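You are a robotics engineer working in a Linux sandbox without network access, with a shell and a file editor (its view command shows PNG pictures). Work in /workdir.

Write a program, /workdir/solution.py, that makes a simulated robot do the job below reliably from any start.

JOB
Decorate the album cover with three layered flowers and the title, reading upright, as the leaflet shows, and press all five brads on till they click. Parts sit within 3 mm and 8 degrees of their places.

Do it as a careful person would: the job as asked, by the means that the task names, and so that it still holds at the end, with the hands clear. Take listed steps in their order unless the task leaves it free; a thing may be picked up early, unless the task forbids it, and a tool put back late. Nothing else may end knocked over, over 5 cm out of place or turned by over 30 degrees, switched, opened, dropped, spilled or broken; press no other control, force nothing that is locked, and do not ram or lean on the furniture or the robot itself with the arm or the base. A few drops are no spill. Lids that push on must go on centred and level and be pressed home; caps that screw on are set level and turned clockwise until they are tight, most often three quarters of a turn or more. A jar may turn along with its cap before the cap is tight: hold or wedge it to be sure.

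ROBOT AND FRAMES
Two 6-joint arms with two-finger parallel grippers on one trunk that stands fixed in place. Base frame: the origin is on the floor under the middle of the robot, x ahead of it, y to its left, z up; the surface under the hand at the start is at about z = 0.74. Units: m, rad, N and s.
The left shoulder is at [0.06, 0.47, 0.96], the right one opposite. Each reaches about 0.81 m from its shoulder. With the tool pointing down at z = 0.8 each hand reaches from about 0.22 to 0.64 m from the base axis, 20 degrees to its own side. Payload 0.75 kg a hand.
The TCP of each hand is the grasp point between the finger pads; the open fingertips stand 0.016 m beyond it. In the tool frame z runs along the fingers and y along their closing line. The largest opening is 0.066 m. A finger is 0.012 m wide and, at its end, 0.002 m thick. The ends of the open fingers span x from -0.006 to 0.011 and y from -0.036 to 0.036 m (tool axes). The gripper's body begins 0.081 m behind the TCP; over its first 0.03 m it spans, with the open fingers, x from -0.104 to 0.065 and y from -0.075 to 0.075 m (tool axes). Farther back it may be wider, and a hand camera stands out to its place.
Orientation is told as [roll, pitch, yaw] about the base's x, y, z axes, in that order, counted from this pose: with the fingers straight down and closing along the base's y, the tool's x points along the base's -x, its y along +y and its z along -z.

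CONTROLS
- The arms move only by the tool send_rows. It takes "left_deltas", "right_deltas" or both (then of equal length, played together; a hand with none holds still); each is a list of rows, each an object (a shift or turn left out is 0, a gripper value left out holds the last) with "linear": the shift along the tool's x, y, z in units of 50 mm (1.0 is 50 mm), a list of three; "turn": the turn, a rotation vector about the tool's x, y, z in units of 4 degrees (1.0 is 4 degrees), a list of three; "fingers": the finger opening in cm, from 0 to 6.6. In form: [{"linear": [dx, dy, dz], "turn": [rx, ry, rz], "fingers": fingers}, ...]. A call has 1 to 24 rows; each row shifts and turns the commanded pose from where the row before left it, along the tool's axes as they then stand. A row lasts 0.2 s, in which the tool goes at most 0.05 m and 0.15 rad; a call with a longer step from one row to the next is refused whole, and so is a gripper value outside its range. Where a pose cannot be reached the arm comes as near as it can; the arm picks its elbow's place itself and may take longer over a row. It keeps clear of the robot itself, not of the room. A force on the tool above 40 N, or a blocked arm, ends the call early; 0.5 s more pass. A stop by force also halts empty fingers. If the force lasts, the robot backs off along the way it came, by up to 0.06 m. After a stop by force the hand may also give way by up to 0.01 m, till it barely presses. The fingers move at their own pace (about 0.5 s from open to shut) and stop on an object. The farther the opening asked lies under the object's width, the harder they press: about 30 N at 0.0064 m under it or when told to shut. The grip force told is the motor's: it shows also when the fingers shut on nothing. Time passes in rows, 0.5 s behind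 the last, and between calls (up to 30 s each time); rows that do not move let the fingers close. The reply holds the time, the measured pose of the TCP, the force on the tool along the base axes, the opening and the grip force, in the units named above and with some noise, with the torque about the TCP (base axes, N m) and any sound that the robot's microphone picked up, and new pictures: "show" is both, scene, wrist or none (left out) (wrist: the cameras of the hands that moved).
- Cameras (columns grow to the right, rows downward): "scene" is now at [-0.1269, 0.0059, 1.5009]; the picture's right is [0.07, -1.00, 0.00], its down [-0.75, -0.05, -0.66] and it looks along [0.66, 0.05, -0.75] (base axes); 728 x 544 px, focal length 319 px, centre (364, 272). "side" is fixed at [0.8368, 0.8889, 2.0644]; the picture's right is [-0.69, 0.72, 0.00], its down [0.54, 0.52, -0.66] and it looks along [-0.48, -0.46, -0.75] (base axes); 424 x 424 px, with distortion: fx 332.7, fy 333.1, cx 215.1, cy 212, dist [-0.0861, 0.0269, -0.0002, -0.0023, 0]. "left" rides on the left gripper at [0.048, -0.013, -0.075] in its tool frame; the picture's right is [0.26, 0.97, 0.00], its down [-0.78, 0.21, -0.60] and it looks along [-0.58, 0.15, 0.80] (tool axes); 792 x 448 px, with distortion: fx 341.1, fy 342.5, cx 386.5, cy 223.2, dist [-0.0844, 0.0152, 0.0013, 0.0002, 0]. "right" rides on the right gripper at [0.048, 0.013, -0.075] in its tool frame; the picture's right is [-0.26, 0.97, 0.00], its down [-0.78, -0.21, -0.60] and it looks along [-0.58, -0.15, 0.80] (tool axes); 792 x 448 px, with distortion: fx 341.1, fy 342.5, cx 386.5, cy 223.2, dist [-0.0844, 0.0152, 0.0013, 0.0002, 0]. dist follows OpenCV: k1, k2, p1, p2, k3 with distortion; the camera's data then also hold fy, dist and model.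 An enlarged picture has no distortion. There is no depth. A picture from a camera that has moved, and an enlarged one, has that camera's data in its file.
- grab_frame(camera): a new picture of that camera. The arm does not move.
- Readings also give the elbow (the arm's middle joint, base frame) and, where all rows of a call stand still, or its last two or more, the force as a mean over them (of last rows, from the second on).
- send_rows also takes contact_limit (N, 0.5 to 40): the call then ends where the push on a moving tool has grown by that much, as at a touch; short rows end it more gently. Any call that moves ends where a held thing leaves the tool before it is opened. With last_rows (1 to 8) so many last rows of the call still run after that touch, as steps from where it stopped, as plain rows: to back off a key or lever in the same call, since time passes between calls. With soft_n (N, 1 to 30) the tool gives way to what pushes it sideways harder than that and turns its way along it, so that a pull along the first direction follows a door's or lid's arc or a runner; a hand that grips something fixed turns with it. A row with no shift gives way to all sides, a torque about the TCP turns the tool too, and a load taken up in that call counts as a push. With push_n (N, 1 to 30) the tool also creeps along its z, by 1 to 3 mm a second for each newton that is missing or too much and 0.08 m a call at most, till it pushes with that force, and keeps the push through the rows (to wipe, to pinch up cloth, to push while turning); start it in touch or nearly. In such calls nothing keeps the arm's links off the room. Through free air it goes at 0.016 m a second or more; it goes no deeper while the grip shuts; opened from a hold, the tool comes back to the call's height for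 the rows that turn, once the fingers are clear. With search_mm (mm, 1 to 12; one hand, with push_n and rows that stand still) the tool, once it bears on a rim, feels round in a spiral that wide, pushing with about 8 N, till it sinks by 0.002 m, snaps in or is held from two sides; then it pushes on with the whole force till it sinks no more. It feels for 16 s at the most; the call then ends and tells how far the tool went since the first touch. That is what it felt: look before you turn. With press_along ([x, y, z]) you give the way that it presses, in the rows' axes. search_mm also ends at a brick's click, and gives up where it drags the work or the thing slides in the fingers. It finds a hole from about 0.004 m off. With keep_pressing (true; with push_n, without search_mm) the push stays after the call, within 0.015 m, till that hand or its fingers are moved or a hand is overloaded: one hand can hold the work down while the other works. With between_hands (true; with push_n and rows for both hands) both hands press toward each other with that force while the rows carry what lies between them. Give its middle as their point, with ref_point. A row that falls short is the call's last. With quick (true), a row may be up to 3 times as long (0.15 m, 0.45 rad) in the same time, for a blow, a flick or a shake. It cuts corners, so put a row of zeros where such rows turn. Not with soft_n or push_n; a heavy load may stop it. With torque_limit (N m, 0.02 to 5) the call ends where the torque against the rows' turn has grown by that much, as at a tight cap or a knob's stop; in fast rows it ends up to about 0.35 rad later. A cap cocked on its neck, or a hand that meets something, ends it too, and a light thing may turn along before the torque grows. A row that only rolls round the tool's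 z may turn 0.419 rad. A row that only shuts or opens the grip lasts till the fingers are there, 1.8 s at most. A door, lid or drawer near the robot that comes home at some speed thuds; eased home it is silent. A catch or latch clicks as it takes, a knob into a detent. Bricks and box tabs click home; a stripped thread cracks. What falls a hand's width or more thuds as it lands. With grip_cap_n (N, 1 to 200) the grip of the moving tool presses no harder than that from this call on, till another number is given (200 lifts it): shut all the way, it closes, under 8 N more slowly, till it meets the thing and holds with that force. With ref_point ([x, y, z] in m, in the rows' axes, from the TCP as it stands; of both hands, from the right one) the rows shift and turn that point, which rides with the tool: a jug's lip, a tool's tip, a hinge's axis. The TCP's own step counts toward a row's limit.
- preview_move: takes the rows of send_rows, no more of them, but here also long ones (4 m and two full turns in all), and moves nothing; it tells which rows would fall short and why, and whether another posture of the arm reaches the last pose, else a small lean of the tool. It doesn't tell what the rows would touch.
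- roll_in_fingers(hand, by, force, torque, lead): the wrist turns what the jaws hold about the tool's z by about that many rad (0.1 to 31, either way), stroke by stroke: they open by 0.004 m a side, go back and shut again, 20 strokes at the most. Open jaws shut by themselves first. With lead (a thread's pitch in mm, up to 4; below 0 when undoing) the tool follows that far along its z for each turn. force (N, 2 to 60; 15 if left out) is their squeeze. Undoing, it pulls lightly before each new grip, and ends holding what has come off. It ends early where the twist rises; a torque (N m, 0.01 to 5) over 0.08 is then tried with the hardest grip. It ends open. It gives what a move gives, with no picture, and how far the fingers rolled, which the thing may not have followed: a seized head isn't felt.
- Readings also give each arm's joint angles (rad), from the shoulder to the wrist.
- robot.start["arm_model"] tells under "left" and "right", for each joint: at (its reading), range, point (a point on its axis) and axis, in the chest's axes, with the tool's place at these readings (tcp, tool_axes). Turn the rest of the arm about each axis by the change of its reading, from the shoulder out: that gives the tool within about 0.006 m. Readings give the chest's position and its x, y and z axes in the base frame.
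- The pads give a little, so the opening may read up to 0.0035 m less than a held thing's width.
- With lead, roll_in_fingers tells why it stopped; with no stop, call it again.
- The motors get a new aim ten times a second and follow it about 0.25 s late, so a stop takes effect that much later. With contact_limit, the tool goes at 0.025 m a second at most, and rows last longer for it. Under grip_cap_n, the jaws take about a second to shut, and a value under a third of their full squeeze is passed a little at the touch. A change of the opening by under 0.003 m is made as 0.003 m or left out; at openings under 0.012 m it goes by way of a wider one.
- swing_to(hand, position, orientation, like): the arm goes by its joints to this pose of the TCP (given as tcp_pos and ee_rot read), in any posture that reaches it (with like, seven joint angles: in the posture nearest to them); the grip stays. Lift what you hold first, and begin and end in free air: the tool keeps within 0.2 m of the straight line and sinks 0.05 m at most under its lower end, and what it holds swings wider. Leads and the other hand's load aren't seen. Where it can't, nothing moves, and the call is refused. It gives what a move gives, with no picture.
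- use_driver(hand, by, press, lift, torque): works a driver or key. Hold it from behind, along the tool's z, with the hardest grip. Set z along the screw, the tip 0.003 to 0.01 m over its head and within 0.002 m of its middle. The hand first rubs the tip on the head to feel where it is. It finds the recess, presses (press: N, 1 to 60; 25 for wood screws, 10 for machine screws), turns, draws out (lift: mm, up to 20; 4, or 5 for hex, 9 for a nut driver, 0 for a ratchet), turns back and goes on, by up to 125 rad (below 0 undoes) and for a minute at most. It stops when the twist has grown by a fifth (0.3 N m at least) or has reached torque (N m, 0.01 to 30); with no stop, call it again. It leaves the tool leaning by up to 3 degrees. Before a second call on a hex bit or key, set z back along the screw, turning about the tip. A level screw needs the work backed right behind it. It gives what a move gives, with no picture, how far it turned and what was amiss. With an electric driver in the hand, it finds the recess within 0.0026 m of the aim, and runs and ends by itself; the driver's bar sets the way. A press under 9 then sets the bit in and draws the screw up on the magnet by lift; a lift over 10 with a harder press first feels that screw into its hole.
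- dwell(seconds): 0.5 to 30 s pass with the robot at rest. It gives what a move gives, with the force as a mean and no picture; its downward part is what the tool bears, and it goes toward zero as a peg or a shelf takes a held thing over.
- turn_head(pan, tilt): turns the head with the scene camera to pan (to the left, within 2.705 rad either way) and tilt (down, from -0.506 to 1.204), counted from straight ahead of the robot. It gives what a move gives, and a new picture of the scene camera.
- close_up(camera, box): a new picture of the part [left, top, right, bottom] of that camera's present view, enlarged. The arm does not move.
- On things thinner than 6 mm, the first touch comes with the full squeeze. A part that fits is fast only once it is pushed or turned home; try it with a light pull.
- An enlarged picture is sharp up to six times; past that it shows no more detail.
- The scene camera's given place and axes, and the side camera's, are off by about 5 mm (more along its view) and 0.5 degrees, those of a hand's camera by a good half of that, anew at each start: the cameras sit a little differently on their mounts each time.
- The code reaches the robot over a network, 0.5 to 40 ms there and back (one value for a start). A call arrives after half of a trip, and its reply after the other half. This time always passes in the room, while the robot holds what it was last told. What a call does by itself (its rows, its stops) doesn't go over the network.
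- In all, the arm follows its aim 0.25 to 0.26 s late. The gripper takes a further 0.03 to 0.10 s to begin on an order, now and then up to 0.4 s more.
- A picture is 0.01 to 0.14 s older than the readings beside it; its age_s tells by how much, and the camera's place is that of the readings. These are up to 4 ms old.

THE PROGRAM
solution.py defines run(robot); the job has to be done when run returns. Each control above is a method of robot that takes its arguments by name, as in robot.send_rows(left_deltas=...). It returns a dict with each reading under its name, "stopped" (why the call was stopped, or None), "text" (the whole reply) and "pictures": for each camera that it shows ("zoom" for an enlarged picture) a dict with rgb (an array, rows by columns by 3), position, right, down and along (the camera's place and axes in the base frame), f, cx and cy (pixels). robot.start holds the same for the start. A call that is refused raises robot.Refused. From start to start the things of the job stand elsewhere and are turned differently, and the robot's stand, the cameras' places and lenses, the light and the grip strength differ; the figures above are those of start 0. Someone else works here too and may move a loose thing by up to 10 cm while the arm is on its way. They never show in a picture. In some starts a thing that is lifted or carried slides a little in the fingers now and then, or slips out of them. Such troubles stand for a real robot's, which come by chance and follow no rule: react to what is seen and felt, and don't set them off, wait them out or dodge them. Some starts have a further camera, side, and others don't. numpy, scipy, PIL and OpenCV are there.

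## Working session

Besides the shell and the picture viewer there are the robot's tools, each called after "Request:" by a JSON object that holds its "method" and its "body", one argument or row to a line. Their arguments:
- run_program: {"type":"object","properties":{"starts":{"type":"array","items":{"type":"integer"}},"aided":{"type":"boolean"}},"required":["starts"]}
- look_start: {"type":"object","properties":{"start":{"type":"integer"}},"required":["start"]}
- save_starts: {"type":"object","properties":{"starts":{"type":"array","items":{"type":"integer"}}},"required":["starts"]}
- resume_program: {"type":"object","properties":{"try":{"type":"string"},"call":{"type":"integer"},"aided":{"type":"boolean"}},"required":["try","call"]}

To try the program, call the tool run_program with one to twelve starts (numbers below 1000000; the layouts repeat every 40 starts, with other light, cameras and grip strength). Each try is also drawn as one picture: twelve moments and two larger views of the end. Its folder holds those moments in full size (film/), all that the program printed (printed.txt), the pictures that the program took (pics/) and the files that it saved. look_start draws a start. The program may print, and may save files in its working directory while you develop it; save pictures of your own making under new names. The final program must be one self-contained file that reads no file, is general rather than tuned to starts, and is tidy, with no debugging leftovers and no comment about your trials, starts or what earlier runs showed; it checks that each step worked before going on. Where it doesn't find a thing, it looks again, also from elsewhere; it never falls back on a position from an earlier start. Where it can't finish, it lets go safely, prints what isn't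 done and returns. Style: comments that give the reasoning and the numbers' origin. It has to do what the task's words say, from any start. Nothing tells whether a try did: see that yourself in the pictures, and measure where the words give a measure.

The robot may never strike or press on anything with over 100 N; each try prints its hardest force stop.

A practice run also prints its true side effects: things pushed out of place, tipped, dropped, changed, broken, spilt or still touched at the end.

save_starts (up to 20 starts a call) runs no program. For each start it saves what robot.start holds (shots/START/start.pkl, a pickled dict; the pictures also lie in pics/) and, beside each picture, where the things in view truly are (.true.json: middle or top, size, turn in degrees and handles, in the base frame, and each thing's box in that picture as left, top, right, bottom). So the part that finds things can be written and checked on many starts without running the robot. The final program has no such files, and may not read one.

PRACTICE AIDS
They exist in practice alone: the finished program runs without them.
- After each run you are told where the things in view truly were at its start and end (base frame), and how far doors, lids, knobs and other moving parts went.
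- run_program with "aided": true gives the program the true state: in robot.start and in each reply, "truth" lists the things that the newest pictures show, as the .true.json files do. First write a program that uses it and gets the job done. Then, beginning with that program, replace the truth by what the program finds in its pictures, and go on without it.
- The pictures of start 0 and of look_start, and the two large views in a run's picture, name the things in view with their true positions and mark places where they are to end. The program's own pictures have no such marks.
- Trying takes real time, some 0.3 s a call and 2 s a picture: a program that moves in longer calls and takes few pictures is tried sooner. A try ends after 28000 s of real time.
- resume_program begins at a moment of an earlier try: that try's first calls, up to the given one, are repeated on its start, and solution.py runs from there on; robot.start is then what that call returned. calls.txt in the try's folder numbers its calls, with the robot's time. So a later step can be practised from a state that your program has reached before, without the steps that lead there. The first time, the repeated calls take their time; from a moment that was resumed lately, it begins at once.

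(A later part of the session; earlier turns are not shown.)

Request:
{"method": "run_program", "body": {
  "starts": [21,25,11,38,28,4],
  "aided": true
}}

```text
start 21: the program ran to its end; ended at 978 s after 570 calls; force stops 0; side effects: none; picture: runs/015_start21/film.png
truly, at the start (base frame, m): large paper rosette middle [0.545, 0.245, 0.772], turned -90.0 degrees; large paper rosette middle [0.365, 0.245, 0.772], turned -90.0 degrees; large paper rosette middle [0.455, 0.245, 0.772], turned -90.0 degrees; medium paper rosette middle [0.365, 0.155, 0.772], turned -90.0 degrees; medium paper rosette middle [0.455, 0.155, 0.772], turned -90.0 degrees; medium paper rosette middle [0.545, 0.155, 0.772], turned -90.0 degrees; small paper rosette middle [0.455, -0.27, 0.772], turned -90.0 degrees; small paper rosette middle [0.545, -0.27, 0.772], turned -90.0 degrees; small paper rosette middle [0.365, -0.27, 0.772], turned -90.0 degrees; title plate middle [0.35, -0.02, 0.77], turned -90.0 degrees; copper brad middle [0.386, -0.146, 0.763], turned 154.0 degrees; copper brad middle [0.645, -0.092, 0.745], turned 61.0 degrees; copper brad middle [0.344, -0.347, 0.763], turned -1.0 degrees; copper brad middle [0.338, -0.121, 0.763], turned 107.0 degrees; copper brad middle [0.647, -0.295, 0.745], turned -112.0 degrees; cover project board middle [0.465, -0.02, 0.757], turned -90.0 degrees
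truly, at the end (base frame, m): large paper rosette middle [0.45, 0.037, 0.763], turned -89.0 degrees; large paper rosette middle [0.555, 0.025, 0.763], turned -89.0 degrees; large paper rosette middle [0.56, -0.076, 0.763], turned -91.0 degrees; medium paper rosette middle [0.45, 0.037, 0.768], turned -90.0 degrees; medium paper rosette middle [0.555, 0.025, 0.768], turned -89.0 degrees; medium paper rosette middle [0.56, -0.076, 0.768], turned -91.0 degrees; small paper rosette middle [0.449, 0.038, 0.772], turned -92.0 degrees; small paper rosette middle [0.554, 0.025, 0.772], turned -88.0 degrees; small paper rosette middle [0.559, -0.076, 0.772], turned -87.0 degrees; title plate middle [0.454, -0.066, 0.763], turned -90.0 degrees; copper brad middle [0.56, -0.075, 0.78], turned -85.0 degrees; copper brad middle [0.645, -0.092, 0.745], turned 61.0 degrees; copper brad middle [0.45, 0.038, 0.78], turned 131.0 degrees; copper brad middle [0.555, 0.025, 0.78], turned 126.0 degrees; copper brad middle [0.455, -0.028, 0.77], turned -43.0 degrees; fern album cover middle [0.505, -0.02, 0.769], turned -90.0 degrees
Looking again: no hand gets at the brad 5.
Looking again: no hand gets at the brad 5.
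Looking again: no hand gets at the brad 5.
Looking again: no hand gets at the brad 5.
 line 1576, in install
    NOTE('trouble', text=str(trouble))
    ~~~~^^^^^^^^^^^^^^^^^^^^^^^^^^^^^^
  File "solution.py", line 1633, in NOTE
    if tag=='trouble' and sum(e['tag']=='trouble' and 'no longer' not in e['text'] for e in LOG)>=4 or Recorder.n>850 and tag=='move': raise RuntimeError('dev limit')
                                                                                                                                       ^^^^^^^^^^^^^^^^^^^^^^^^^^^^^^^
RuntimeError: dev limit

real 1548 cpu 240 {'swing_to': [17, 46], 'turn_head+pic': [1, 3], 'close_up+pic': [36, 32], 'send_rows': [400, 943], 'send_rows+pic': [116, 275]}

start 25: the program ran to its end; ended at 861 s after 572 calls; force stops 0; side effects: none; picture: runs/015_start25/film.png
truly, at the start (base frame, m): large paper rosette middle [0.495, 0.245, 0.772], turned -90.0 degrees; large paper rosette middle [0.315, 0.245, 0.772], turned -90.0 degrees; large paper rosette middle [0.405, 0.245, 0.772], turned -90.0 degrees; medium paper rosette middle [0.315, 0.155, 0.772], turned -90.0 degrees; medium paper rosette middle [0.405, 0.155, 0.772], turned -90.0 degrees; medium paper rosette middle [0.495, 0.155, 0.772], turned -90.0 degrees; small paper rosette middle [0.405, -0.27, 0.772], turned -90.0 degrees; small paper rosette middle [0.495, -0.27, 0.772], turned -90.0 degrees; small paper rosette middle [0.315, -0.27, 0.772], turned -90.0 degrees; title plate middle [0.3, -0.02, 0.77], turned -90.0 degrees; copper brad middle [0.597, -0.196, 0.745], turned 121.0 degrees; copper brad middle [0.341, -0.243, 0.763], turned 27.0 degrees; copper brad middle [0.472, -0.228, 0.763], turned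 160.0 degrees; copper brad middle [0.325, -0.172, 0.763], turned 110.0 degrees; cover project board middle [0.415, -0.02, 0.757], turned -90.0 degrees; fern album cover middle [0.455, -0.02, 0.769], turned -90.0 degrees
truly, at the end (base frame, m): large paper rosette middle [0.4, 0.039, 0.763], turned -89.0 degrees; large paper rosette middle [0.505, 0.026, 0.763], turned -89.0 degrees; large paper rosette middle [0.51, -0.075, 0.763], turned -91.0 degrees; medium paper rosette middle [0.4, 0.038, 0.768], turned -90.0 degrees; medium paper rosette middle [0.505, 0.026, 0.768], turned -89.0 degrees; medium paper rosette middle [0.51, -0.075, 0.768], turned -91.0 degrees; small paper rosette middle [0.4, 0.038, 0.772], turned -90.0 degrees; small paper rosette middle [0.505, 0.025, 0.772], turned -89.0 degrees; small paper rosette middle [0.51, -0.075, 0.772], turned -88.0 degrees; title plate middle [0.404, -0.065, 0.763], turned -90.0 degrees; copper brad middle [0.405, -0.102, 0.77], turned -11.0 degrees; copper brad middle [0.505, 0.025, 0.78], turned 101.0 degrees; copper brad middle [0.51, -0.075, 0.78], turned -176.0 degrees; cloth middle [0.624, 0.483, 0.746], its own corners [[0.486, 0.585, 0.743], [0.485, 0.378, 0.745], [0.775, 0.403, 0.741], [0.762, 0.541, 0.741]], 59% lying open
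Looking again: the fingers have missed the brad 2.
real 1523 cpu 146 {'swing_to': [12, 39], 'turn_head+pic': [1, 4], 'close_up+pic': [18, 20], 'send_rows': [415, 957], 'send_rows+pic': [126, 324]}

start 11: the program ran to its end; ended at 786 s after 529 calls; force stops 0; side effects: none; picture: runs/015_start11/film.png
truly, at the start (base frame, m): large paper rosette middle [0.495, 0.295, 0.772], turned -90.0 degrees; large paper rosette middle [0.315, 0.295, 0.772], turned -90.0 degrees; large paper rosette middle [0.405, 0.295, 0.772], turned -90.0 degrees; medium paper rosette middle [0.315, 0.205, 0.772], turned -90.0 degrees; medium paper rosette middle [0.405, 0.205, 0.772], turned -90.0 degrees; medium paper rosette middle [0.495, 0.205, 0.772], turned -90.0 degrees; small paper rosette middle [0.405, -0.22, 0.772], turned -90.0 degrees; small paper rosette middle [0.495, -0.22, 0.772], turned -90.0 degrees; small paper rosette middle [0.315, -0.22, 0.772], turned -90.0 degrees; title plate middle [0.3, 0.03, 0.77], turned -90.0 degrees; copper brad middle [0.26, -0.217, 0.763], turned -103.0 degrees; copper brad middle [0.531, -0.125, 0.763], turned -84.0 degrees; copper brad middle [0.529, -0.165, 0.763], turned 124.0 degrees; copper brad middle [0.29, -0.073, 0.763], turned 17.0 degrees; copper brad middle [0.615, -0.117, 0.747], turned 46.0 degrees; cover project board middle [0.415, 0.03, 0.757], turned -90.0 degrees
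truly, at the end (base frame, m): large paper rosette middle [0.399, 0.087, 0.763], turned -90.0 degrees; large paper rosette middle [0.504, 0.074, 0.763], turned -89.0 degrees; large paper rosette middle [0.51, -0.025, 0.763], turned -90.0 degrees; medium paper rosette middle [0.4, 0.087, 0.768], turned -89.0 degrees; medium paper rosette middle [0.505, 0.074, 0.768], turned -86.0 degrees; medium paper rosette middle [0.51, -0.026, 0.768], turned -90.0 degrees; small paper rosette middle [0.4, 0.087, 0.772], turned -92.0 degrees; small paper rosette middle [0.505, 0.075, 0.772], turned -86.0 degrees; small paper rosette middle [0.509, -0.025, 0.772], turned -88.0 degrees; title plate middle [0.404, -0.016, 0.763], turned -90.0 degrees; copper brad middle [0.405, 0.021, 0.77], turned 3.0 degrees; copper brad middle [0.51, -0.026, 0.78], turned -74.0 degrees; copper brad middle [0.4, 0.087, 0.78], turned 174.0 degrees; copper brad middle [0.505, 0.074, 0.78], turned 46.0 degrees; copper brad middle [0.405, -0.053, 0.77], turned -25.0 degrees; cloth middle [0.624, 0.533, 0.746], its own corners [[0.486, 0.635, 0.743], [0.485, 0.428, 0.745], [0.775, 0.453, 0.741], [0.762, 0.591, 0.741]], 59% lying open
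real 1429 cpu 118 {'swing_to': [11, 38], 'turn_head+pic': [1, 4], 'close_up+pic': [12, 16], 'send_rows': [390, 934], 'send_rows+pic': [115, 287]}

start 38: the program ran to its end; ended at 834 s after 521 calls; force stops 0; side effects: none; picture: runs/015_start38/film.png
truly, at the start (base frame, m): large paper rosette middle [0.545, 0.245, 0.772], turned -90.0 degrees; large paper rosette middle [0.365, 0.245, 0.772], turned -90.0 degrees; large paper rosette middle [0.455, 0.245, 0.772], turned -90.0 degrees; medium paper rosette middle [0.365, 0.155, 0.772], turned -90.0 degrees; medium paper rosette middle [0.455, 0.155, 0.772], turned -90.0 degrees; medium paper rosette middle [0.545, 0.155, 0.772], turned -90.0 degrees; small paper rosette middle [0.455, -0.27, 0.772], turned -90.0 degrees; small paper rosette middle [0.545, -0.27, 0.772], turned -90.0 degrees; small paper rosette middle [0.365, -0.27, 0.772], turned -90.0 degrees; title plate middle [0.35, -0.02, 0.77], turned -90.0 degrees; copper brad middle [0.308, -0.085, 0.763], turned -61.0 degrees; copper brad middle [0.355, -0.294, 0.763], turned 85.0 degrees; copper brad middle [0.647, -0.092, 0.745], turned 4.0 degrees; copper brad middle [0.618, -0.308, 0.763], turned 125.0 degrees; copper brad middle [0.463, -0.237, 0.763], turned -42.0 degrees; cover project board middle [0.465, -0.02, 0.757], turned -90.0 degrees
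truly, at the end (base frame, m): large paper rosette middle [0.449, 0.038, 0.763], turned -89.0 degrees; large paper rosette middle [0.554, 0.025, 0.763], turned -90.0 degrees; large paper rosette middle [0.559, -0.075, 0.763], turned -90.0 degrees; medium paper rosette middle [0.449, 0.037, 0.768], turned -89.0 degrees; medium paper rosette middle [0.555, 0.024, 0.768], turned -90.0 degrees; medium paper rosette middle [0.56, -0.075, 0.768], turned -91.0 degrees; small paper rosette middle [0.449, 0.038, 0.772], turned -91.0 degrees; small paper rosette middle [0.554, 0.025, 0.772], turned -91.0 degrees; small paper rosette middle [0.559, -0.076, 0.772], turned -88.0 degrees; title plate middle [0.454, -0.066, 0.763], turned -90.0 degrees; copper brad middle [0.554, 0.025, 0.78], turned -20.0 degrees; copper brad middle [0.647, -0.092, 0.745], turned 4.0 degrees; copper brad middle [0.56, -0.075, 0.78], turned 115.0 degrees; copper brad middle [0.449, 0.038, 0.78], turned -51.0 degrees; fern album cover middle [0.504, -0.02, 0.769], turned -90.0 degrees; cover project board middle [0.465, -0.02, 0.757], turned -90.0 degrees
Looking again: no hand gets at the brad 5.
Looking again: no hand gets at the brad 5.
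Looking again: no hand gets at the brad 5.
Looking again: no hand gets at the brad 5.
 line 1576, in install
    NOTE('trouble', text=str(trouble))
    ~~~~^^^^^^^^^^^^^^^^^^^^^^^^^^^^^^
  File "solution.py", line 1633, in NOTE
    if tag=='trouble' and sum(e['tag']=='trouble' and 'no longer' not in e['text'] for e in LOG)>=4 or Recorder.n>850 and tag=='move': raise RuntimeError('dev limit')
                                                                                                                                       ^^^^^^^^^^^^^^^^^^^^^^^^^^^^^^^
RuntimeError: dev limit

real 1504 cpu 203 {'swing_to': [14, 42], 'turn_head+pic': [1, 5], 'close_up+pic': [30, 30], 'send_rows': [370, 910], 'send_rows+pic': [106, 274]}

start 28: the program ran to its end; ended at 977 s after 639 calls; force stops 0; side effects: none; picture: runs/015_start28/film.png
truly, at the start (base frame, m): large paper rosette middle [0.545, 0.295, 0.772], turned -90.0 degrees; large paper rosette middle [0.365, 0.295, 0.772], turned -90.0 degrees; large paper rosette middle [0.455, 0.295, 0.772], turned -90.0 degrees; medium paper rosette middle [0.365, 0.205, 0.772], turned -90.0 degrees; medium paper rosette middle [0.455, 0.205, 0.772], turned -90.0 degrees; medium paper rosette middle [0.545, 0.205, 0.772], turned -90.0 degrees; small paper rosette middle [0.455, -0.22, 0.772], turned -90.0 degrees; small paper rosette middle [0.545, -0.22, 0.772], turned -90.0 degrees; small paper rosette middle [0.365, -0.22, 0.772], turned -90.0 degrees; title plate middle [0.35, 0.03, 0.77], turned -90.0 degrees; copper brad middle [0.606, -0.243, 0.763], turned 96.0 degrees; copper brad middle [0.464, -0.106, 0.763], turned -115.0 degrees; copper brad middle [0.59, -0.117, 0.763], turned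 27.0 degrees; copper brad middle [0.532, -0.098, 0.763], turned -142.0 degrees; cover project board middle [0.465, 0.03, 0.757], turned -90.0 degrees; fern album cover middle [0.505, 0.03, 0.769], turned -90.0 degrees
truly, at the end (base frame, m): large paper rosette middle [0.45, 0.087, 0.763], turned -89.0 degrees; large paper rosette middle [0.555, 0.075, 0.763], turned -90.0 degrees; large paper rosette middle [0.56, -0.026, 0.763], turned -89.0 degrees; medium paper rosette middle [0.45, 0.087, 0.768], turned -90.0 degrees; medium paper rosette middle [0.555, 0.075, 0.768], turned -90.0 degrees; medium paper rosette middle [0.56, -0.026, 0.768], turned -89.0 degrees; small paper rosette middle [0.45, 0.087, 0.772], turned -90.0 degrees; small paper rosette middle [0.555, 0.075, 0.772], turned -91.0 degrees; small paper rosette middle [0.56, -0.026, 0.772], turned -89.0 degrees; title plate middle [0.455, -0.016, 0.763], turned -90.0 degrees; copper brad middle [0.45, 0.087, 0.78], turned 166.0 degrees; copper brad middle [0.555, 0.075, 0.78], turned -83.0 degrees; copper brad middle [0.638, -0.2, 0.745], turned 44.0 degrees; copper brad middle [0.56, -0.025, 0.78], turned 47.0 degrees; copper brad middle [0.455, 0.021, 0.77], turned -123.0 degrees; fern album cover middle [0.505, 0.03, 0.769], turned -90.0 degrees
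Looking again: the left hand does not come to rest where it should.
Looking again: no hand gets at the brad 5.
Looking again: no hand gets at the brad 5.
Looking again: no hand gets at the brad 5.
 line 1576, in install
    NOTE('trouble', text=str(trouble))
    ~~~~^^^^^^^^^^^^^^^^^^^^^^^^^^^^^^
  File "solution.py", line 1633, in NOTE
    if tag=='trouble' and sum(e['tag']=='trouble' and 'no longer' not in e['text'] for e in LOG)>=4 or Recorder.n>850 and tag=='move': raise RuntimeError('dev limit')
                                                                                                                                       ^^^^^^^^^^^^^^^^^^^^^^^^^^^^^^^
RuntimeError: dev limit

real 1848 cpu 196 {'swing_to': [20, 57], 'turn_head+pic': [1, 4], 'close_up+pic': [30, 31], 'send_rows': [477, 1236], 'send_rows+pic': [111, 294]}

start 4: the program ran to its end; ended at 839 s after 572 calls; force stops 0; side effects: none; picture: runs/015_start4/film.png
truly, at the start (base frame, m): large paper rosette middle [0.595, 0.345, 0.772], turned -90.0 degrees; large paper rosette middle [0.415, 0.345, 0.772], turned -90.0 degrees; large paper rosette middle [0.505, 0.345, 0.772], turned -90.0 degrees; medium paper rosette middle [0.415, 0.255, 0.772], turned -90.0 degrees; medium paper rosette middle [0.505, 0.255, 0.772], turned -90.0 degrees; medium paper rosette middle [0.595, 0.255, 0.772], turned -90.0 degrees; small paper rosette middle [0.505, -0.17, 0.772], turned -90.0 degrees; small paper rosette middle [0.595, -0.17, 0.772], turned -90.0 degrees; small paper rosette middle [0.415, -0.17, 0.772], turned -90.0 degrees; title plate middle [0.4, 0.08, 0.77], turned -90.0 degrees; copper brad middle [0.402, -0.212, 0.763], turned 90.0 degrees; copper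 brad middle [0.352, -0.2, 0.763], turned 114.0 degrees; cover project board middle [0.515, 0.08, 0.757], turned -90.0 degrees; fern album cover middle [0.555, 0.08, 0.769], turned -90.0 degrees
truly, at the end (base frame, m): large paper rosette middle [0.499, 0.139, 0.763], turned -90.0 degrees; large paper rosette middle [0.605, 0.125, 0.763], turned -89.0 degrees; large paper rosette middle [0.61, 0.025, 0.763], turned -91.0 degrees; medium paper rosette middle [0.5, 0.138, 0.768], turned -91.0 degrees; medium paper rosette middle [0.605, 0.125, 0.768], turned -89.0 degrees; medium paper rosette middle [0.609, 0.026, 0.768], turned -89.0 degrees; small paper rosette middle [0.499, 0.138, 0.772], turned -92.0 degrees; small paper rosette middle [0.605, 0.125, 0.772], turned -91.0 degrees; small paper rosette middle [0.61, 0.025, 0.772], turned -90.0 degrees; title plate middle [0.504, 0.035, 0.763], turned -90.0 degrees; copper brad middle [0.505, 0.072, 0.77], turned 119.0 degrees; copper brad middle [0.504, -0.002, 0.77], turned -107.0 degrees
Looking again: no hand gets at the small yellow rosette.
real 1468 cpu 133 {'swing_to': [19, 45], 'turn_head+pic': [1, 4], 'close_up+pic': [18, 20], 'send_rows': [414, 964], 'send_rows+pic': [120, 300]}
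```

```bash
cd /workdir; ls; wc -l src/*.py; cat src/a_geometry.py src/b_arm.py
```

```text
dev
pics
runs
shots
solution.py
src
start0
view
  106 src/a_geometry.py
  286 src/b_arm.py
  192 src/c_view.py
  417 src/d_parts.py
  171 src/e_plan.py
  454 src/f_job.py
 1626 total
"""Decorate the album cover: three layered flowers, the title plate and five brads.

The arms are soft and their readings are off by millimetres and degrees, while a hole has to
meet a post within little more than a millimetre. So nothing is done by dead reckoning:

* The head camera maps the board: its printed grid, the ferns on the cover, posts and parts.
* Each hand picture is matched to that map, which tells where the hand truly is. The readings
  are corrected from these sightings and then bridge the last few centimetres.
* Each part is measured where it lies, again in the fingers, and once more in its place.

Lengths are in mm and angles in rad, headings and tilts in degrees. Poses are 4 x 4 matrices,
mostly in the board's frame: origin in the middle of its top, x away from the robot, z up.
"""
import itertools
from collections import namedtuple

import cv2
import numpy as np
from numpy.linalg import inv, norm
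from scipy.ndimage import gaussian_filter1d
from scipy.optimize import linear_sum_assignment
from scipy.spatial.transform import Rotation


class Trouble(Exception):
    """A step did not work out; the caller looks again and tries anew."""


# ---------------------------------------------------------------------------------------------
# Geometry
# ---------------------------------------------------------------------------------------------

X, Y, Z = range(3)


def frame(rotation, position):
    pose = np.eye(4)
    pose[:3, :3], pose[:3, 3] = rotation, position
    return pose


def shift(x, y, z):
    return frame(np.eye(3), (x, y, z))


def turn(axis, angle):
    """The turn about a coordinate axis; an array of angles gives an array of poses."""
    pose = np.tile(np.eye(4), np.shape(angle) + (1, 1))
    a, b = (axis + 1) % 3, (axis + 2) % 3
    pose[..., a, a] = pose[..., b, b] = np.cos(angle)
    pose[..., b, a], pose[..., a, b] = np.sin(angle), -np.sin(angle)
    return pose


def apply(pose, points):
    return np.asarray(points, float) @ pose[:3, :3].T + pose[:3, 3]


def twist(pose):
    """Shift and rotation vector of a pose."""
    return np.r_[pose[:3, 3], Rotation.from_matrix(pose[:3, :3]).as_rotvec()]


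def from_twist(values):
    return frame(Rotation.from_rotvec(values[3:]).as_matrix(), values[:3])


def nudged(pose, values):
    """The pose shifted, and turned about its own origin, along the outer axes."""
    return frame(from_twist(values)[:3, :3] @ pose[:3, :3], pose[:3, 3] + values[:3])


def between(start, end, count):
    """So many even steps along the straight way, the last one being `end`."""
    step = twist(inv(start) @ end) / count
    return [start @ from_twist(step * k) for k in range(1, count + 1)]


def at_height(pose, z):
    return shift(0, 0, z - pose[Z, 3]) @ pose


def apart(one, other):
    """The level distance between two poses."""
    return norm(one[:2, 3] - other[:2, 3])


def yaw_of(pose):
    return np.arctan2(-pose[X, Y], pose[Y, Y])


def wrapped(angle, period=2 * np.pi):
    return (angle + period / 2) % period - period / 2


def ring(radius, z, count=48):
    angle = np.arange(count) * 2 * np.pi / count
    return np.c_[radius * np.cos(angle), radius * np.sin(angle), np.full(count, float(z))]


def attitude(heading, tilt):
    """The tool leaning by `tilt`, fingers toward `heading`, with the hand camera on top.

    At a tilt of 30 degrees that camera looks straight down on what the fingers hold.
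    """
    return turn(Z, np.radians(heading)) @ turn(Y, -np.radians(tilt)) @ turn(X, np.pi)


# ---------------------------------------------------------------------------------------------
# Arms
# ---------------------------------------------------------------------------------------------

class Chain:
    """Kinematics of one arm in the base frame; the dimensions are those of its arm_model."""

    UPPER, FORE, HAND = 305.85, 300.0, 199.74
    RAISED = 1.3748                     # slope of the upper arm when the shoulder reads zero

    def __init__(self, hand):
        self.sign = -1 if hand == "left" else 1     # the left arm counts its rolls backward
        self.shoulder = np.array([60.2, -470.0 * self.sign, 959.9])

    def links(self, q):
        """The TCP's pose, and a point and the direction of each joint's axis."""
        joints = ((Z, q[0], 0), (Y, q[1] - self.RAISED, self.UPPER),
                  (Y, q[2] + self.RAISED - np.pi / 2, self.FORE),
                  (X, q[3], 0), (Y, q[4], 0), (X, q[5], self.HAND))
        pose, points, axes = shift(*self.shoulder), [], []
        for axis, angle, length in joints:
            sign = 1 if axis == Y else self.sign
            points.append(pose[:3, 3])
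            axes.append(sign * pose[:3, axis])
            pose = pose @ turn(axis, sign * angle) @ shift(length, 0, 0)
        return pose @ turn(Y, np.pi / 2), np.array(points), np.array(axes)

    def pose(self, q):
        return self.links(q)[0]

    def jacobian(self, q):
        """Shift and turn of the TCP, along the tool's axes, per rad of each joint."""
        pose, points, axes = self.links(q)
        return np.c_[np.cross(axes, pose[:3, 3] - points) @ pose[:3, :3], axes @ pose[:3, :3]].T

    def joints(self, pose):
        """Joint angles for one or many TCP poses, elbow up; out of reach the arm is straight."""
        wrist = pose[..., :3, 3] - self.HAND * pose[..., :3, Z] - self.shoulder
        waist = np.arctan2(wrist[..., Y], wrist[..., X])
        excess = (wrist ** 2).sum(-1) - self.UPPER ** 2 - self.FORE ** 2
        bend = np.arccos(np.clip(excess / (2 * self.UPPER * self.FORE), -1, 1))
        slope = (np.arctan2(wrist[..., Z], norm(wrist[..., :2], axis=-1))
                 + np.arctan2(self.FORE * np.sin(bend), self.UPPER + self.FORE * np.cos(bend)))
        rest = turn(Y, slope - bend) @ turn(Z, -waist) @ pose @ turn(Y, -np.pi / 2)
        return np.stack([self.sign * waist, self.RAISED - slope, bend + np.pi / 2 - self.RAISED,
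                         self.sign * np.arctan2(rest[..., Y, X], -rest[..., Z, X]),
                         np.arccos(np.clip(rest[..., X, X], -1, 1)),
                         self.sign * np.arctan2(rest[..., X, Y], rest[..., X, Z])], -1)


class Calibration:
    """Where the tool truly is at given joint readings, learnt from the hand's pictures.

    A Gaussian process: each joint has an offset that drifts with the posture, and the board and
    the camera's mount are a little off. It is exact at the latest sighting.
    """

    JOINTS = np.array([0.015, 0.01, 0.01, 0.045, 0.04, 0.045])  # the tool is off by 2 to 6 degrees
    BOARD = np.diag([8.0, 8.0, 3.0]) ** 2               # the head camera's error at the board
    MOUNT = np.diag([3.0] * 3 + [0.008] * 3) ** 2
    NOISE = np.diag([0.5] * 3 + [0.004] * 3) ** 2

    def __init__(self, chain):
        self.chain = chain
        self.sightings = []
        self.postures = self.pulls = np.zeros((0, 6))
        self.base = self.flange = np.eye(4)

    def kinship(self, q):
        """How much a joint's offset in these postures has in common with that in each sighted one."""
        return 1 + 0.1 * np.exp(-((q[..., None, :5] - self.postures[:, :5]) ** 2).sum(-1))

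    def add(self, q, tool):
        """At these readings the TCP was seen in this pose."""
        reading = self.chain.pose(q)
        self.sightings = self.sightings[-49:] + [
            (q, self.chain.jacobian(q) * self.JOINTS, np.eye(6, 3) @ reading[:3, :3].T, twist(inv(reading) @ tool))]
        self.postures, jacobians, axes, errors = (np.vstack(column) for column in zip(*self.sightings))
        count = len(self.sightings)
        table = (np.kron(self.kinship(self.postures), np.ones((6, 6))) * (jacobians @ jacobians.T)
                 + axes @ self.BOARD @ axes.T + np.tile(self.MOUNT, (count, count))
                 + np.kron(np.eye(count), self.NOISE))
        weights = np.linalg.solve(table, errors.ravel())
        self.pulls = (jacobians * weights[:, None]).reshape(count, 6, 6).sum(1) * self.JOINTS
        self.base = shift(*self.BOARD @ axes.T @ weights)
        self.flange = self.flange @ inv(self.pose(q)) @ tool

    def pose(self, q):
        return self.base @ self.chain.pose(q + self.kinship(q) @ self.pulls) @ self.flange

    def joints(self, tool):
        true = self.chain.joints(inv(self.base) @ tool @ inv(self.flange))
        q = true
        for _ in range(3):
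            q = true - self.kinship(q) @ self.pulls
        q[..., 5] = wrapped(q[..., 5])
        return q


class Arm:
    """One arm, steered by its "toe": the point midway between the fingertips' lower corners."""

    WIDEST = 66.0
    PARKED = np.array([0.1, -0.35, 2.3, 0, 1.0, -2.6])      # beside the head camera's view of the board
    # The joints' ranges; the elbow's ends just short of straight, where it would flip over.
    LOWEST = np.array([-3.05, -1.81, 0.25, -3.05, -1.83, -3.05])
    HIGHEST = np.array([3.05, 1.22, 3.1, 3.05, 2.19, 3.05])
    # Weight and friction hold each joint this far (mrad) short of its aim after it has moved down
    # its scale, and after it has moved up, with the elbow nearly straight, half bent and folded.
    ELBOWS = (0.55, 1.3, 2.4)
    LAGS = np.array([[[-3, -57, -32, -3, 3, -4], [3, -6, -8, 2, 10, 4]],
                     [[-3, -52, -15, -3, -4, -4], [3, -5, 2, 2, 3, 4]],
                     [[-3, -33, -11, -3, -6, -4], [3, -1, 6, 2, 1, 4]]])
    STIFFNESS = np.array([130, 230, 230, 80, 140, 10]) * 1000.0         # N mm per rad

    def __init__(self, robot, hand):
        self.robot, self.hand = robot, hand
        self.chain = Chain(hand)
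        self.calibration = Calibration(self.chain)
        self.board = np.eye(4)                      # the board's pose, once it has been found
        self.toe = shift(-2, 0, 16)                 # from the TCP; measured in the first pictures
        self.grey = None                            # the board's colour in this hand's camera
        self.load = None                            # the held part's pose, in the toe's frame
        self.clicks = 0                             # how many have been heard during its moves
        self.take(robot.start)
        self.aim = self.reading
        camera = inv(self.reading) @ told_pose(robot.start["pictures"][hand])
        self.mount = frame(camera[:3, :3], (48, 13 * self.chain.sign, -75))

    def take(self, reply):
        """Keep the readings of a reply."""
        self.reply = reply
        angles = Rotation.from_euler("xyz", reply[self.hand + "_ee_rot"])
        self.reading = frame(angles.as_matrix() @ np.diag([-1, 1, -1]),
                             1000 * np.array(reply[self.hand + "_tcp_pos"]))
        self.q = self.chain.joints(self.reading)
        self.width = 1000 * reply[self.hand + "_width"]
        self.clicks += any(sound in str(reply.get("heard")) for sound in ("click", "snap"))

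    def call(self, control, **arguments):
        try:
            self.take(control(**arguments))
            failure = self.reply["stopped"]
        except self.robot.Refused as refusal:
            failure = refusal
        if failure:
            self.aim = self.reading
            raise Trouble(f"the {self.hand} arm did not get through ({failure})")

    @property
    def tool(self):
        return inv(self.board) @ self.calibration.pose(self.q)

    @property
    def pose(self):
        return self.tool @ self.toe

    @property
    def carried(self):
        return self.pose @ self.load

    def sighted(self, camera):
        """Learn from a picture that has shown the hand camera's true pose."""
        self.calibration.add(self.q, self.board @ camera @ inv(self.mount))

    def joints_for(self, pose):
        """The joint readings at which the toe truly has this pose."""
        return self.calibration.joints(self.board @ pose @ inv(self.toe))

    def send(self, aims, fingers=None, **options):
        """Lead the commanded TCP through these poses (base frame), within the limits of a row."""
        rows = []
        for aim in aims:
            way = twist(inv(self.aim) @ aim)
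            for pose in between(self.aim, aim, 1 + int(max(norm(way[:3]) / 49, norm(way[3:]) / 0.148))):
                step = twist(inv(self.aim) @ pose).round(9)
                rows.append({"linear": (step[:3] / 50).tolist(),
                             "turn": (np.degrees(step[3:]) / 4).tolist()})
                self.aim = pose
        if fingers is not None:
            rows[0]["fingers"] = float(np.clip(fingers, 0, self.WIDEST)) / 10
        for first in range(0, len(rows), 24):
            self.call(self.robot.send_rows, **{self.hand + "_deltas": rows[first:first + 24]}, **options)

    def follow(self, path, trim=0, **options):
        """Go through these joint angles, aiming ahead of each joint by as much as it lags."""
        aims, way = [], np.zeros(6)
        for before, q in zip([self.q] + path, path):
            way = np.clip(way + (q - before) / 0.001, -1, 1)
            down, up = np.apply_along_axis(lambda lags: np.interp(q[2], self.ELBOWS, lags), 0, self.LAGS)
            lead = (up + down + way * (up - down)) / 2000 + trim
            aims.append(self.chain.pose(np.clip(q + lead, self.LOWEST, self.HIGHEST)))
        self.send(aims, **options)

    def facing(self, spot):
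        """The heading at which the hand gets to this spot most easily."""
        outward = spot - apply(inv(self.board), self.chain.shoulder)[:2]
        return np.degrees(np.arctan2(outward[Y], outward[X])) + 25 * self.chain.sign

    def reaches(self, pose):
        q = self.joints_for(pose)
        return (self.LOWEST < q).all() and (q < self.HIGHEST).all()

    def line(self, goal, step=20.0, **options):
        """Move the toe along a straight line."""
        way = twist(inv(self.pose) @ goal)
        count = 1 + int(max(norm(way[:3]) / step, norm(way[3:]) / 0.1))
        path = self.joints_for(np.array(between(self.pose, goal, count)))
        self.follow(list(self.q + wrapped(path - self.q)), **options)

    def travel(self, goal, **options):
        """Go a long way by the joints, which keeps them in range, and never dip on the way."""
        start, end = self.q, self.joints_for(goal)
        heights = self.pose[Z, 3], goal[Z, 3]
        # With the camera on top the last joint is near one end of its range; to get to the other
        # end the hand spins once round, which swings the fingers and their load lower.
        arch = 45 if abs(end[5] - start[5]) > 2 else 0
        count = 2 + int(max(norm(goal[:3, 3] - self.pose[:3, 3]) / 42, abs(end - start).max() / 0.14))
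        path = []
        for share in np.arange(1, count) / count:
            q = start + share * (end - start)
            height = (inv(self.board) @ self.calibration.pose(q) @ self.toe)[Z, 3]
            wanted = np.interp(share, (0, 1), heights) + arch * min(1, 5 * share, 5 - 5 * share)
            path.append(self.chain.joints(shift(0, 0, max(0, wanted - height)) @ self.chain.pose(q)))
        self.follow(path + [end], **options)

    def settle(self, goal, across, height, angle=0.03, point=(0, 0, 0), above=0.0):
        """Correct until `point` (toe frame) is this close to where the goal puts it.

        With `above`, it stops so much higher, on the arc along which `sink` leads to the goal.
        Every move lands a little off, and the big joints move in jerks. So each correction
        uses the lightest joints that can make it, at the price of a slight lean.
        If it takes many, the hand is touching something or nearly stretched, and less has to do.
        """
        tolerance = np.array([across, across, height, angle, angle, angle])
        weights = np.array([3, 3, 1.5, 1, 1, 1])
        shear, trim = np.eye(6), np.zeros(6)
        if above:
            arc = self.slopes(point)[:, 1]
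            shear[:2, Z] = -arc[:2] / arc[Z]
        for tries in range(20):
            now, wanted = self.pose @ shift(*point), goal @ shift(*point)
            miss = shear @ np.r_[wanted[:3, 3] - now[:3, 3], twist(wanted @ inv(now))[3:]]
            miss = (miss + (0, 0, above, 0, 0, 0)) / tolerance
            if max(norm(miss[:2]), abs(miss[Z]), norm(miss[3:])) < max(1, tries / 7):
                return
            slopes = shear @ self.slopes(point) / tolerance[:, None]
            for joints in ([3, 4, 5], [0, 3, 4, 5], [0, 2, 3, 4, 5], list(range(6))):
                step = np.zeros(6)
                step[joints] = np.linalg.pinv(slopes[:, joints] * weights[:, None]) @ (miss * weights)
                if norm(miss - slopes @ step) < 0.8:
                    break
            aimed = self.q + step
            self.follow([aimed], trim)
            trim = np.clip(trim + 0.3 * (aimed - self.q), -0.012, 0.012)
        raise Trouble(f"the {self.hand} hand does not come to rest where it should")

    def sink(self, depth, **options):
        """Lower the hand by the shoulder alone: the other joints stay put and add no errors."""
        step = np.eye(6)[1] * -depth / self.slopes((0, 0, 0))[Z, 1]
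        self.follow([self.q + share * step for share in (0.25, 0.5, 0.75, 1)], **options)

    def press(self, force):
        """Push straight down. Each joint gets the lead that its share of the force takes; a
        lower aim alone would make the soft arm shove forward as well."""
        lead = -force * self.slopes((0, 0, 0))[Z] / self.STIFFNESS
        self.follow([self.q + share * lead for share in np.linspace(0.2, 1, 8)])

    def slopes(self, point):
        """Shift and turn of `point` (toe frame), along the board's axes, per rad of each joint."""
        shifts, turns = self.tool[:3, :3] @ self.chain.jacobian(self.q).reshape(2, 3, 6)
        lever = apply(self.pose, point) - self.tool[:3, 3]
        return np.r_[shifts + np.cross(turns.T, lever).T, turns]

    def park(self):
        """Let the robot find its own way to the side, from well above the work."""
        if abs(self.q - self.PARKED).max() < 0.2:
            return
        if self.pose[Z, 3] < 90:
            self.line(at_height(self.pose, 100))
        self.aim = self.chain.pose(self.PARKED)
        angles = Rotation.from_matrix(self.aim[:3, :3] @ np.diag([-1, 1, -1])).as_euler("xyz")
        self.call(self.robot.swing_to, hand=self.hand, position=(self.aim[:3, 3] / 1000).tolist(),
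                  orientation=angles.tolist(), like=np.insert(self.PARKED, 2, 0).tolist())
```

```bash
cd /workdir; cat src/e_plan.py
```

```text
# ---------------------------------------------------------------------------------------------
# Choosing the hand and the grip
# ---------------------------------------------------------------------------------------------

HOVER = 48.0                            # the toe's height on the way: 20 over a finished flower
TILTS = np.array([0, 8, 15, 20, 25, 30, 35, 40, 43, 46, 49, -48])
# A brad taken at the first of these tilts and set down at the second has made a quarter turn.
OVERTURNING = list(TILTS).index(40), list(TILTS).index(-48)

DECK_EDGE, DECK_TOP = 180.0, 835.0      # the plate that bears the arms, in the base frame

Block = namedtuple("Block", "pose half_x half_y rounding top")
Move = namedtuple("Move", "cost arm take put station")


def fixtures(board):
    """What stands in the hand's way at all times, as upright blocks."""
    blocks = [Block(shift(0, 0, 0), 2000, 2000, 0, -BOARD_THICKNESS),
              Block(shift(0, 0, 0), *BOARD_HALF, 0, 0),
              Block(shift(*COVER_MIDDLE, 0), COVER_HALF, COVER_HALF, 0, COVER_TOP),
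              Block(inv(board), DECK_EDGE, 700, 0, DECK_TOP - board[Z, 3])]
    blocks += [Block(shift(*TITLE_REST, 0) @ shift(0, y, 0), 22, 3, 0, TITLE_REST_TOP) for y in (-28, 28)]
    for stand in STANDS:
        blocks += [Block(shift(*stand, 0), 0, 0, 6, STAND_TOP), Block(shift(*stand, 0), 0, 0, 2, PIN_TOP)]
    for quarter in range(4):            # each corner of the cover lies in a bracket
        corner = shift(*COVER_MIDDLE, 0) @ turn(Z, quarter * np.pi / 2) @ shift(COVER_HALF, COVER_HALF, 0)
        blocks += [Block(corner @ shift(4, -11, 0), 4, 19, 0, 8), Block(corner @ shift(-11, 4, 0), 19, 4, 0, 8)]
    return blocks


def clearance(points, blocks):
    """How far the points along the last but one axis stay from all blocks; below 0 inside."""
    least = np.full(points.shape[:-2], 99.0)
    for block in blocks:
        beyond = abs(apply(inv(block.pose), points)[..., :2]) - (block.half_x, block.half_y)
        level = norm(np.maximum(beyond, 0), axis=-1) + np.minimum(beyond.max(-1), 0) - block.rounding
        least = np.minimum(least, np.maximum(level, points[..., Z] - block.top).min(-1))
    return least


def hand_points(opening):
    """Points on the fingers, and on the gripper's rail, camera and bracket, in the toe's frame."""
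    fingers = Fingers(opening)
    sections = [fingers.section(side, back) for side in (-1, 1) for back in (0, 4, 8, 12, 17, 23, 30, 38)]
    walls = [np.linspace(a, b, 4)[:3] for corners in sections for a, b in zip(corners, np.roll(corners, 1, 0))]
    body = [*itertools.product((-25, 25), (-75, 75), (-97, -127)),
            *itertools.product((-102, 67), range(-24, 25, 12), (-97, -112, -127))]
    return np.vstack(walls), np.array(body, float)


def shortfall(value, least, ample):
    """A cost that grows from 0 at `ample` to 1 at `least`, and forbids what is less."""
    return np.where(value < least, np.inf, np.maximum((ample - value) / (ample - least), 0) ** 2)


def strain(q):
    """The cost of a posture: near a joint's end, a straight elbow or a straight wrist, the hand
    cannot be steered finely."""
    room = np.minimum(q - Arm.LOWEST, Arm.HIGHEST - q)
    return (8 * shortfall(room[..., 1], 0.02, 0.3) + 4 * shortfall(room[..., 2], 0.05, 0.5)
            + 4 * shortfall(np.minimum(q[..., 4], room[..., 4]), 0.2, 0.6)
            + 4 * shortfall(room[..., 5], 0.06, 0.25) + 0.3 * q[..., 3] ** 2)


class Station:
    """A pose in which a part may rest, with the cost of each heading and tilt of the hand there."""

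    def __init__(self, shape, pose, arms, blocks, final=False, bank=0):
        self.pose, self.final = pose, final
        self.overturned = overturned(pose)
        self.round = shape.period == 0 and self.overturned != 1
        x, y, z = pose[:3, 3]
        square = pose if shape.period else shift(x, y, z) @ turn(Z, yaw_of(pose))
        headings = np.arange(0, 360, 90) if self.overturned == 1 else shape.grips
        # Only where it lies on a stand or on the rests can the fingers reach below a part.
        raised = z - ground(pose) > TITLE_REST_TOP and norm((x, y) - np.r_[STANDS, [TITLE_REST]], axis=1).min() < 15
        depth = shape.grip_depth if raised else min(shape.grip_depth, half_height(shape, pose) - 1.2)
        depth -= abs(bank) / 15         # one finger of a banked hand is lower
        toe_height = z - depth
        # The part's middle is to lie this far inside the fingers' low edge.
        inset = 1.2 if bank else 3
        leans = np.array([shift((depth * np.sin(lean) - inset) / np.cos(lean), 0, 0) @ attitude(0, tilt)
                          for tilt, lean in zip(TILTS, np.radians(TILTS))])
        self.toes = square @ shift(0, 0, -depth) @ turn(Z, np.radians(headings))[:, None] @ turn(X, np.radians(bank)) @ leans

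        fingers, body = (points @ np.swapaxes(self.toes[..., :3, :3], -1, -2) + self.toes[..., None, :3, 3]
                         for points in hand_points(shape.width + 7))
        near = [block for block in blocks
                if block.top > toe_height - 0.5 and clearance(pose[None, :3, 3], [block]) < 75]
        # The leaflet stands behind the board and behind any stray brad, leaning back by 1 in 3.
        leaflet = (max(BOARD_HALF[X] + 25, x + 20) + (body[..., Z] + BOARD_THICKNESS) / 3 - body[..., X]).min(-1)
        crowding = (12 * shortfall(clearance(fingers, near), -1, 6) + 6 * shortfall(clearance(body, blocks), 2, 15)
                    + 6 * shortfall(leaflet, -5, 15) + ((abs(TILTS) - 28) / 20) ** 2)
        self.joints = {arm: arm.joints_for(self.toes) for arm in arms}
        self.costs = {arm: crowding + np.maximum(strain(self.joints[arm]),
                                                 strain(arm.joints_for(shift(0, 0, HOVER - toe_height) @ self.toes)))
                      for arm in arms}


def best_move(start, end, arms, from_here=False):
    """The cheapest way to carry a part between two stations in one grip; its cost may be infinite."""
    moves = []
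    for arm in arms:
        take = start.costs[arm] + from_here * 0.3 * np.sqrt(norm(start.joints[arm] - arm.q, axis=-1))
        if start.overturned == end.overturned:
            tilts = (np.flatnonzero(TILTS >= 0),) * 2
            allowed = start.round | np.eye(len(take), dtype=bool)
        else:                           # the end that points away from the hand goes down
            tilts = [OVERTURNING[0]], [OVERTURNING[1]]
            allowed = np.outer(*[station.round | (np.arange(len(station.toes)) == 0) for station in (start, end)])
            allowed &= start.overturned == end.overturned + 1 and not end.final
        roll = abs(start.joints[arm][:, None, tilts[0], 5] - end.joints[arm][None, :, tilts[1], 5])
        cost = 3 + take[:, None, tilts[0]] + end.costs[arm][None, :, tilts[1]] + 0.2 * roll
        cost[~allowed] = np.inf
        i, j, k = np.unravel_index(cost.argmin(), cost.shape)
        moves.append(Move(cost[i, j, k], arm, start.toes[i, tilts[0][k]], end.toes[j, tilts[1][k]], end))
    return min(moves, key=lambda move: move.cost)


def free_spots(shape, arms, blocks):
    """Free, flat spots to set a part down: one that suits each hand, and one that suits them all."""
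    spots = lattice((0, 0, 0), BOARD_HALF - 45, 10).reshape(-1, 3)
    spots[:, Z] = [ground(shift(*spot)) for spot in spots]
    room = np.minimum(clearance(spots[:, None], [block for block in blocks if block.top > COVER_TOP]),
                      abs(abs(spots[:, :2] - COVER_MIDDLE).max(1) - COVER_HALF) + 15)
    spots = spots[room >= min(shape.radius + 25, room.max())]
    distances = np.array([norm((apply(arm.board, spots) - arm.chain.shoulder)[:, :2], axis=1) for arm in arms])
    awkward = abs(distances - 450)
    return spots[np.unique([*awkward.argmin(1), awkward.max(0).argmin()])]


def relay_stations(part, arms, blocks):
    """The ways in which the part may rest on its way."""
    stations = []
    for spot in free_spots(part.shape, arms, blocks):
        poses = [shift(*spot) @ shift(0, 0, part.shape.height / 2) @ turn(Z, yaw)
                 for yaw in (np.arange(12) * np.pi / 6 if part.shape.period else [0])]
        if overturned(part.pose):
            poses.append(poses[0] @ turn(Y, np.pi))
            poses += [shift(*spot) @ shift(0, 0, part.shape.radius) @ turn(Z, yaw) @ turn(Y, -np.pi / 2)
                      for yaw in np.arange(12) * np.pi / 6]
        stations += [Station(part.shape, pose, arms, blocks) for pose in poses]
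    return stations


def next_move(part, arms, blocks):
    """The first move of the cheapest way to the part's place. Mostly it is the only one; a part
    out of one hand's reach is relayed, and a brad that lies overturned is stood up."""
    start = Station(part.shape, part.pose, arms, blocks)
    end = Station(part.shape, part.place, arms, blocks, final=True)
    direct = best_move(start, end, arms, True)
    best, remaining, starts = direct, {}, [start]
    if direct.cost > 9 and not part.on_post():
        remaining = {station: best_move(station, end, arms).cost for station in relay_stations(part, arms, blocks)}
    if remaining and start.round and ground(part.pose) < 0:
        # Behind the board's edge the fingers have to come down steeply. Leaning the hand sideways
        # makes up the reach; the brad is then held askew, so it is set down and taken anew.
        starts += [Station(part.shape, part.pose, arms, blocks, bank=bank) for bank in (-20, -10, 10, 20)]
    while remaining and min(remaining.values()) + 3 < best.cost:          # Dijkstra, from the goal back
        station = min(remaining, key=remaining.get)
        cost = remaining.pop(station)
        for start in starts:
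            move = best_move(start, station, arms, True)
            best = min(best, move._replace(cost=move.cost + cost), key=lambda move: move.cost)
        for other in remaining:
            remaining[other] = min(remaining[other], best_move(other, station, arms).cost + cost)
    if np.isinf(best.cost):
        raise Trouble(f"no hand gets at the {part.name}")
    return best
```

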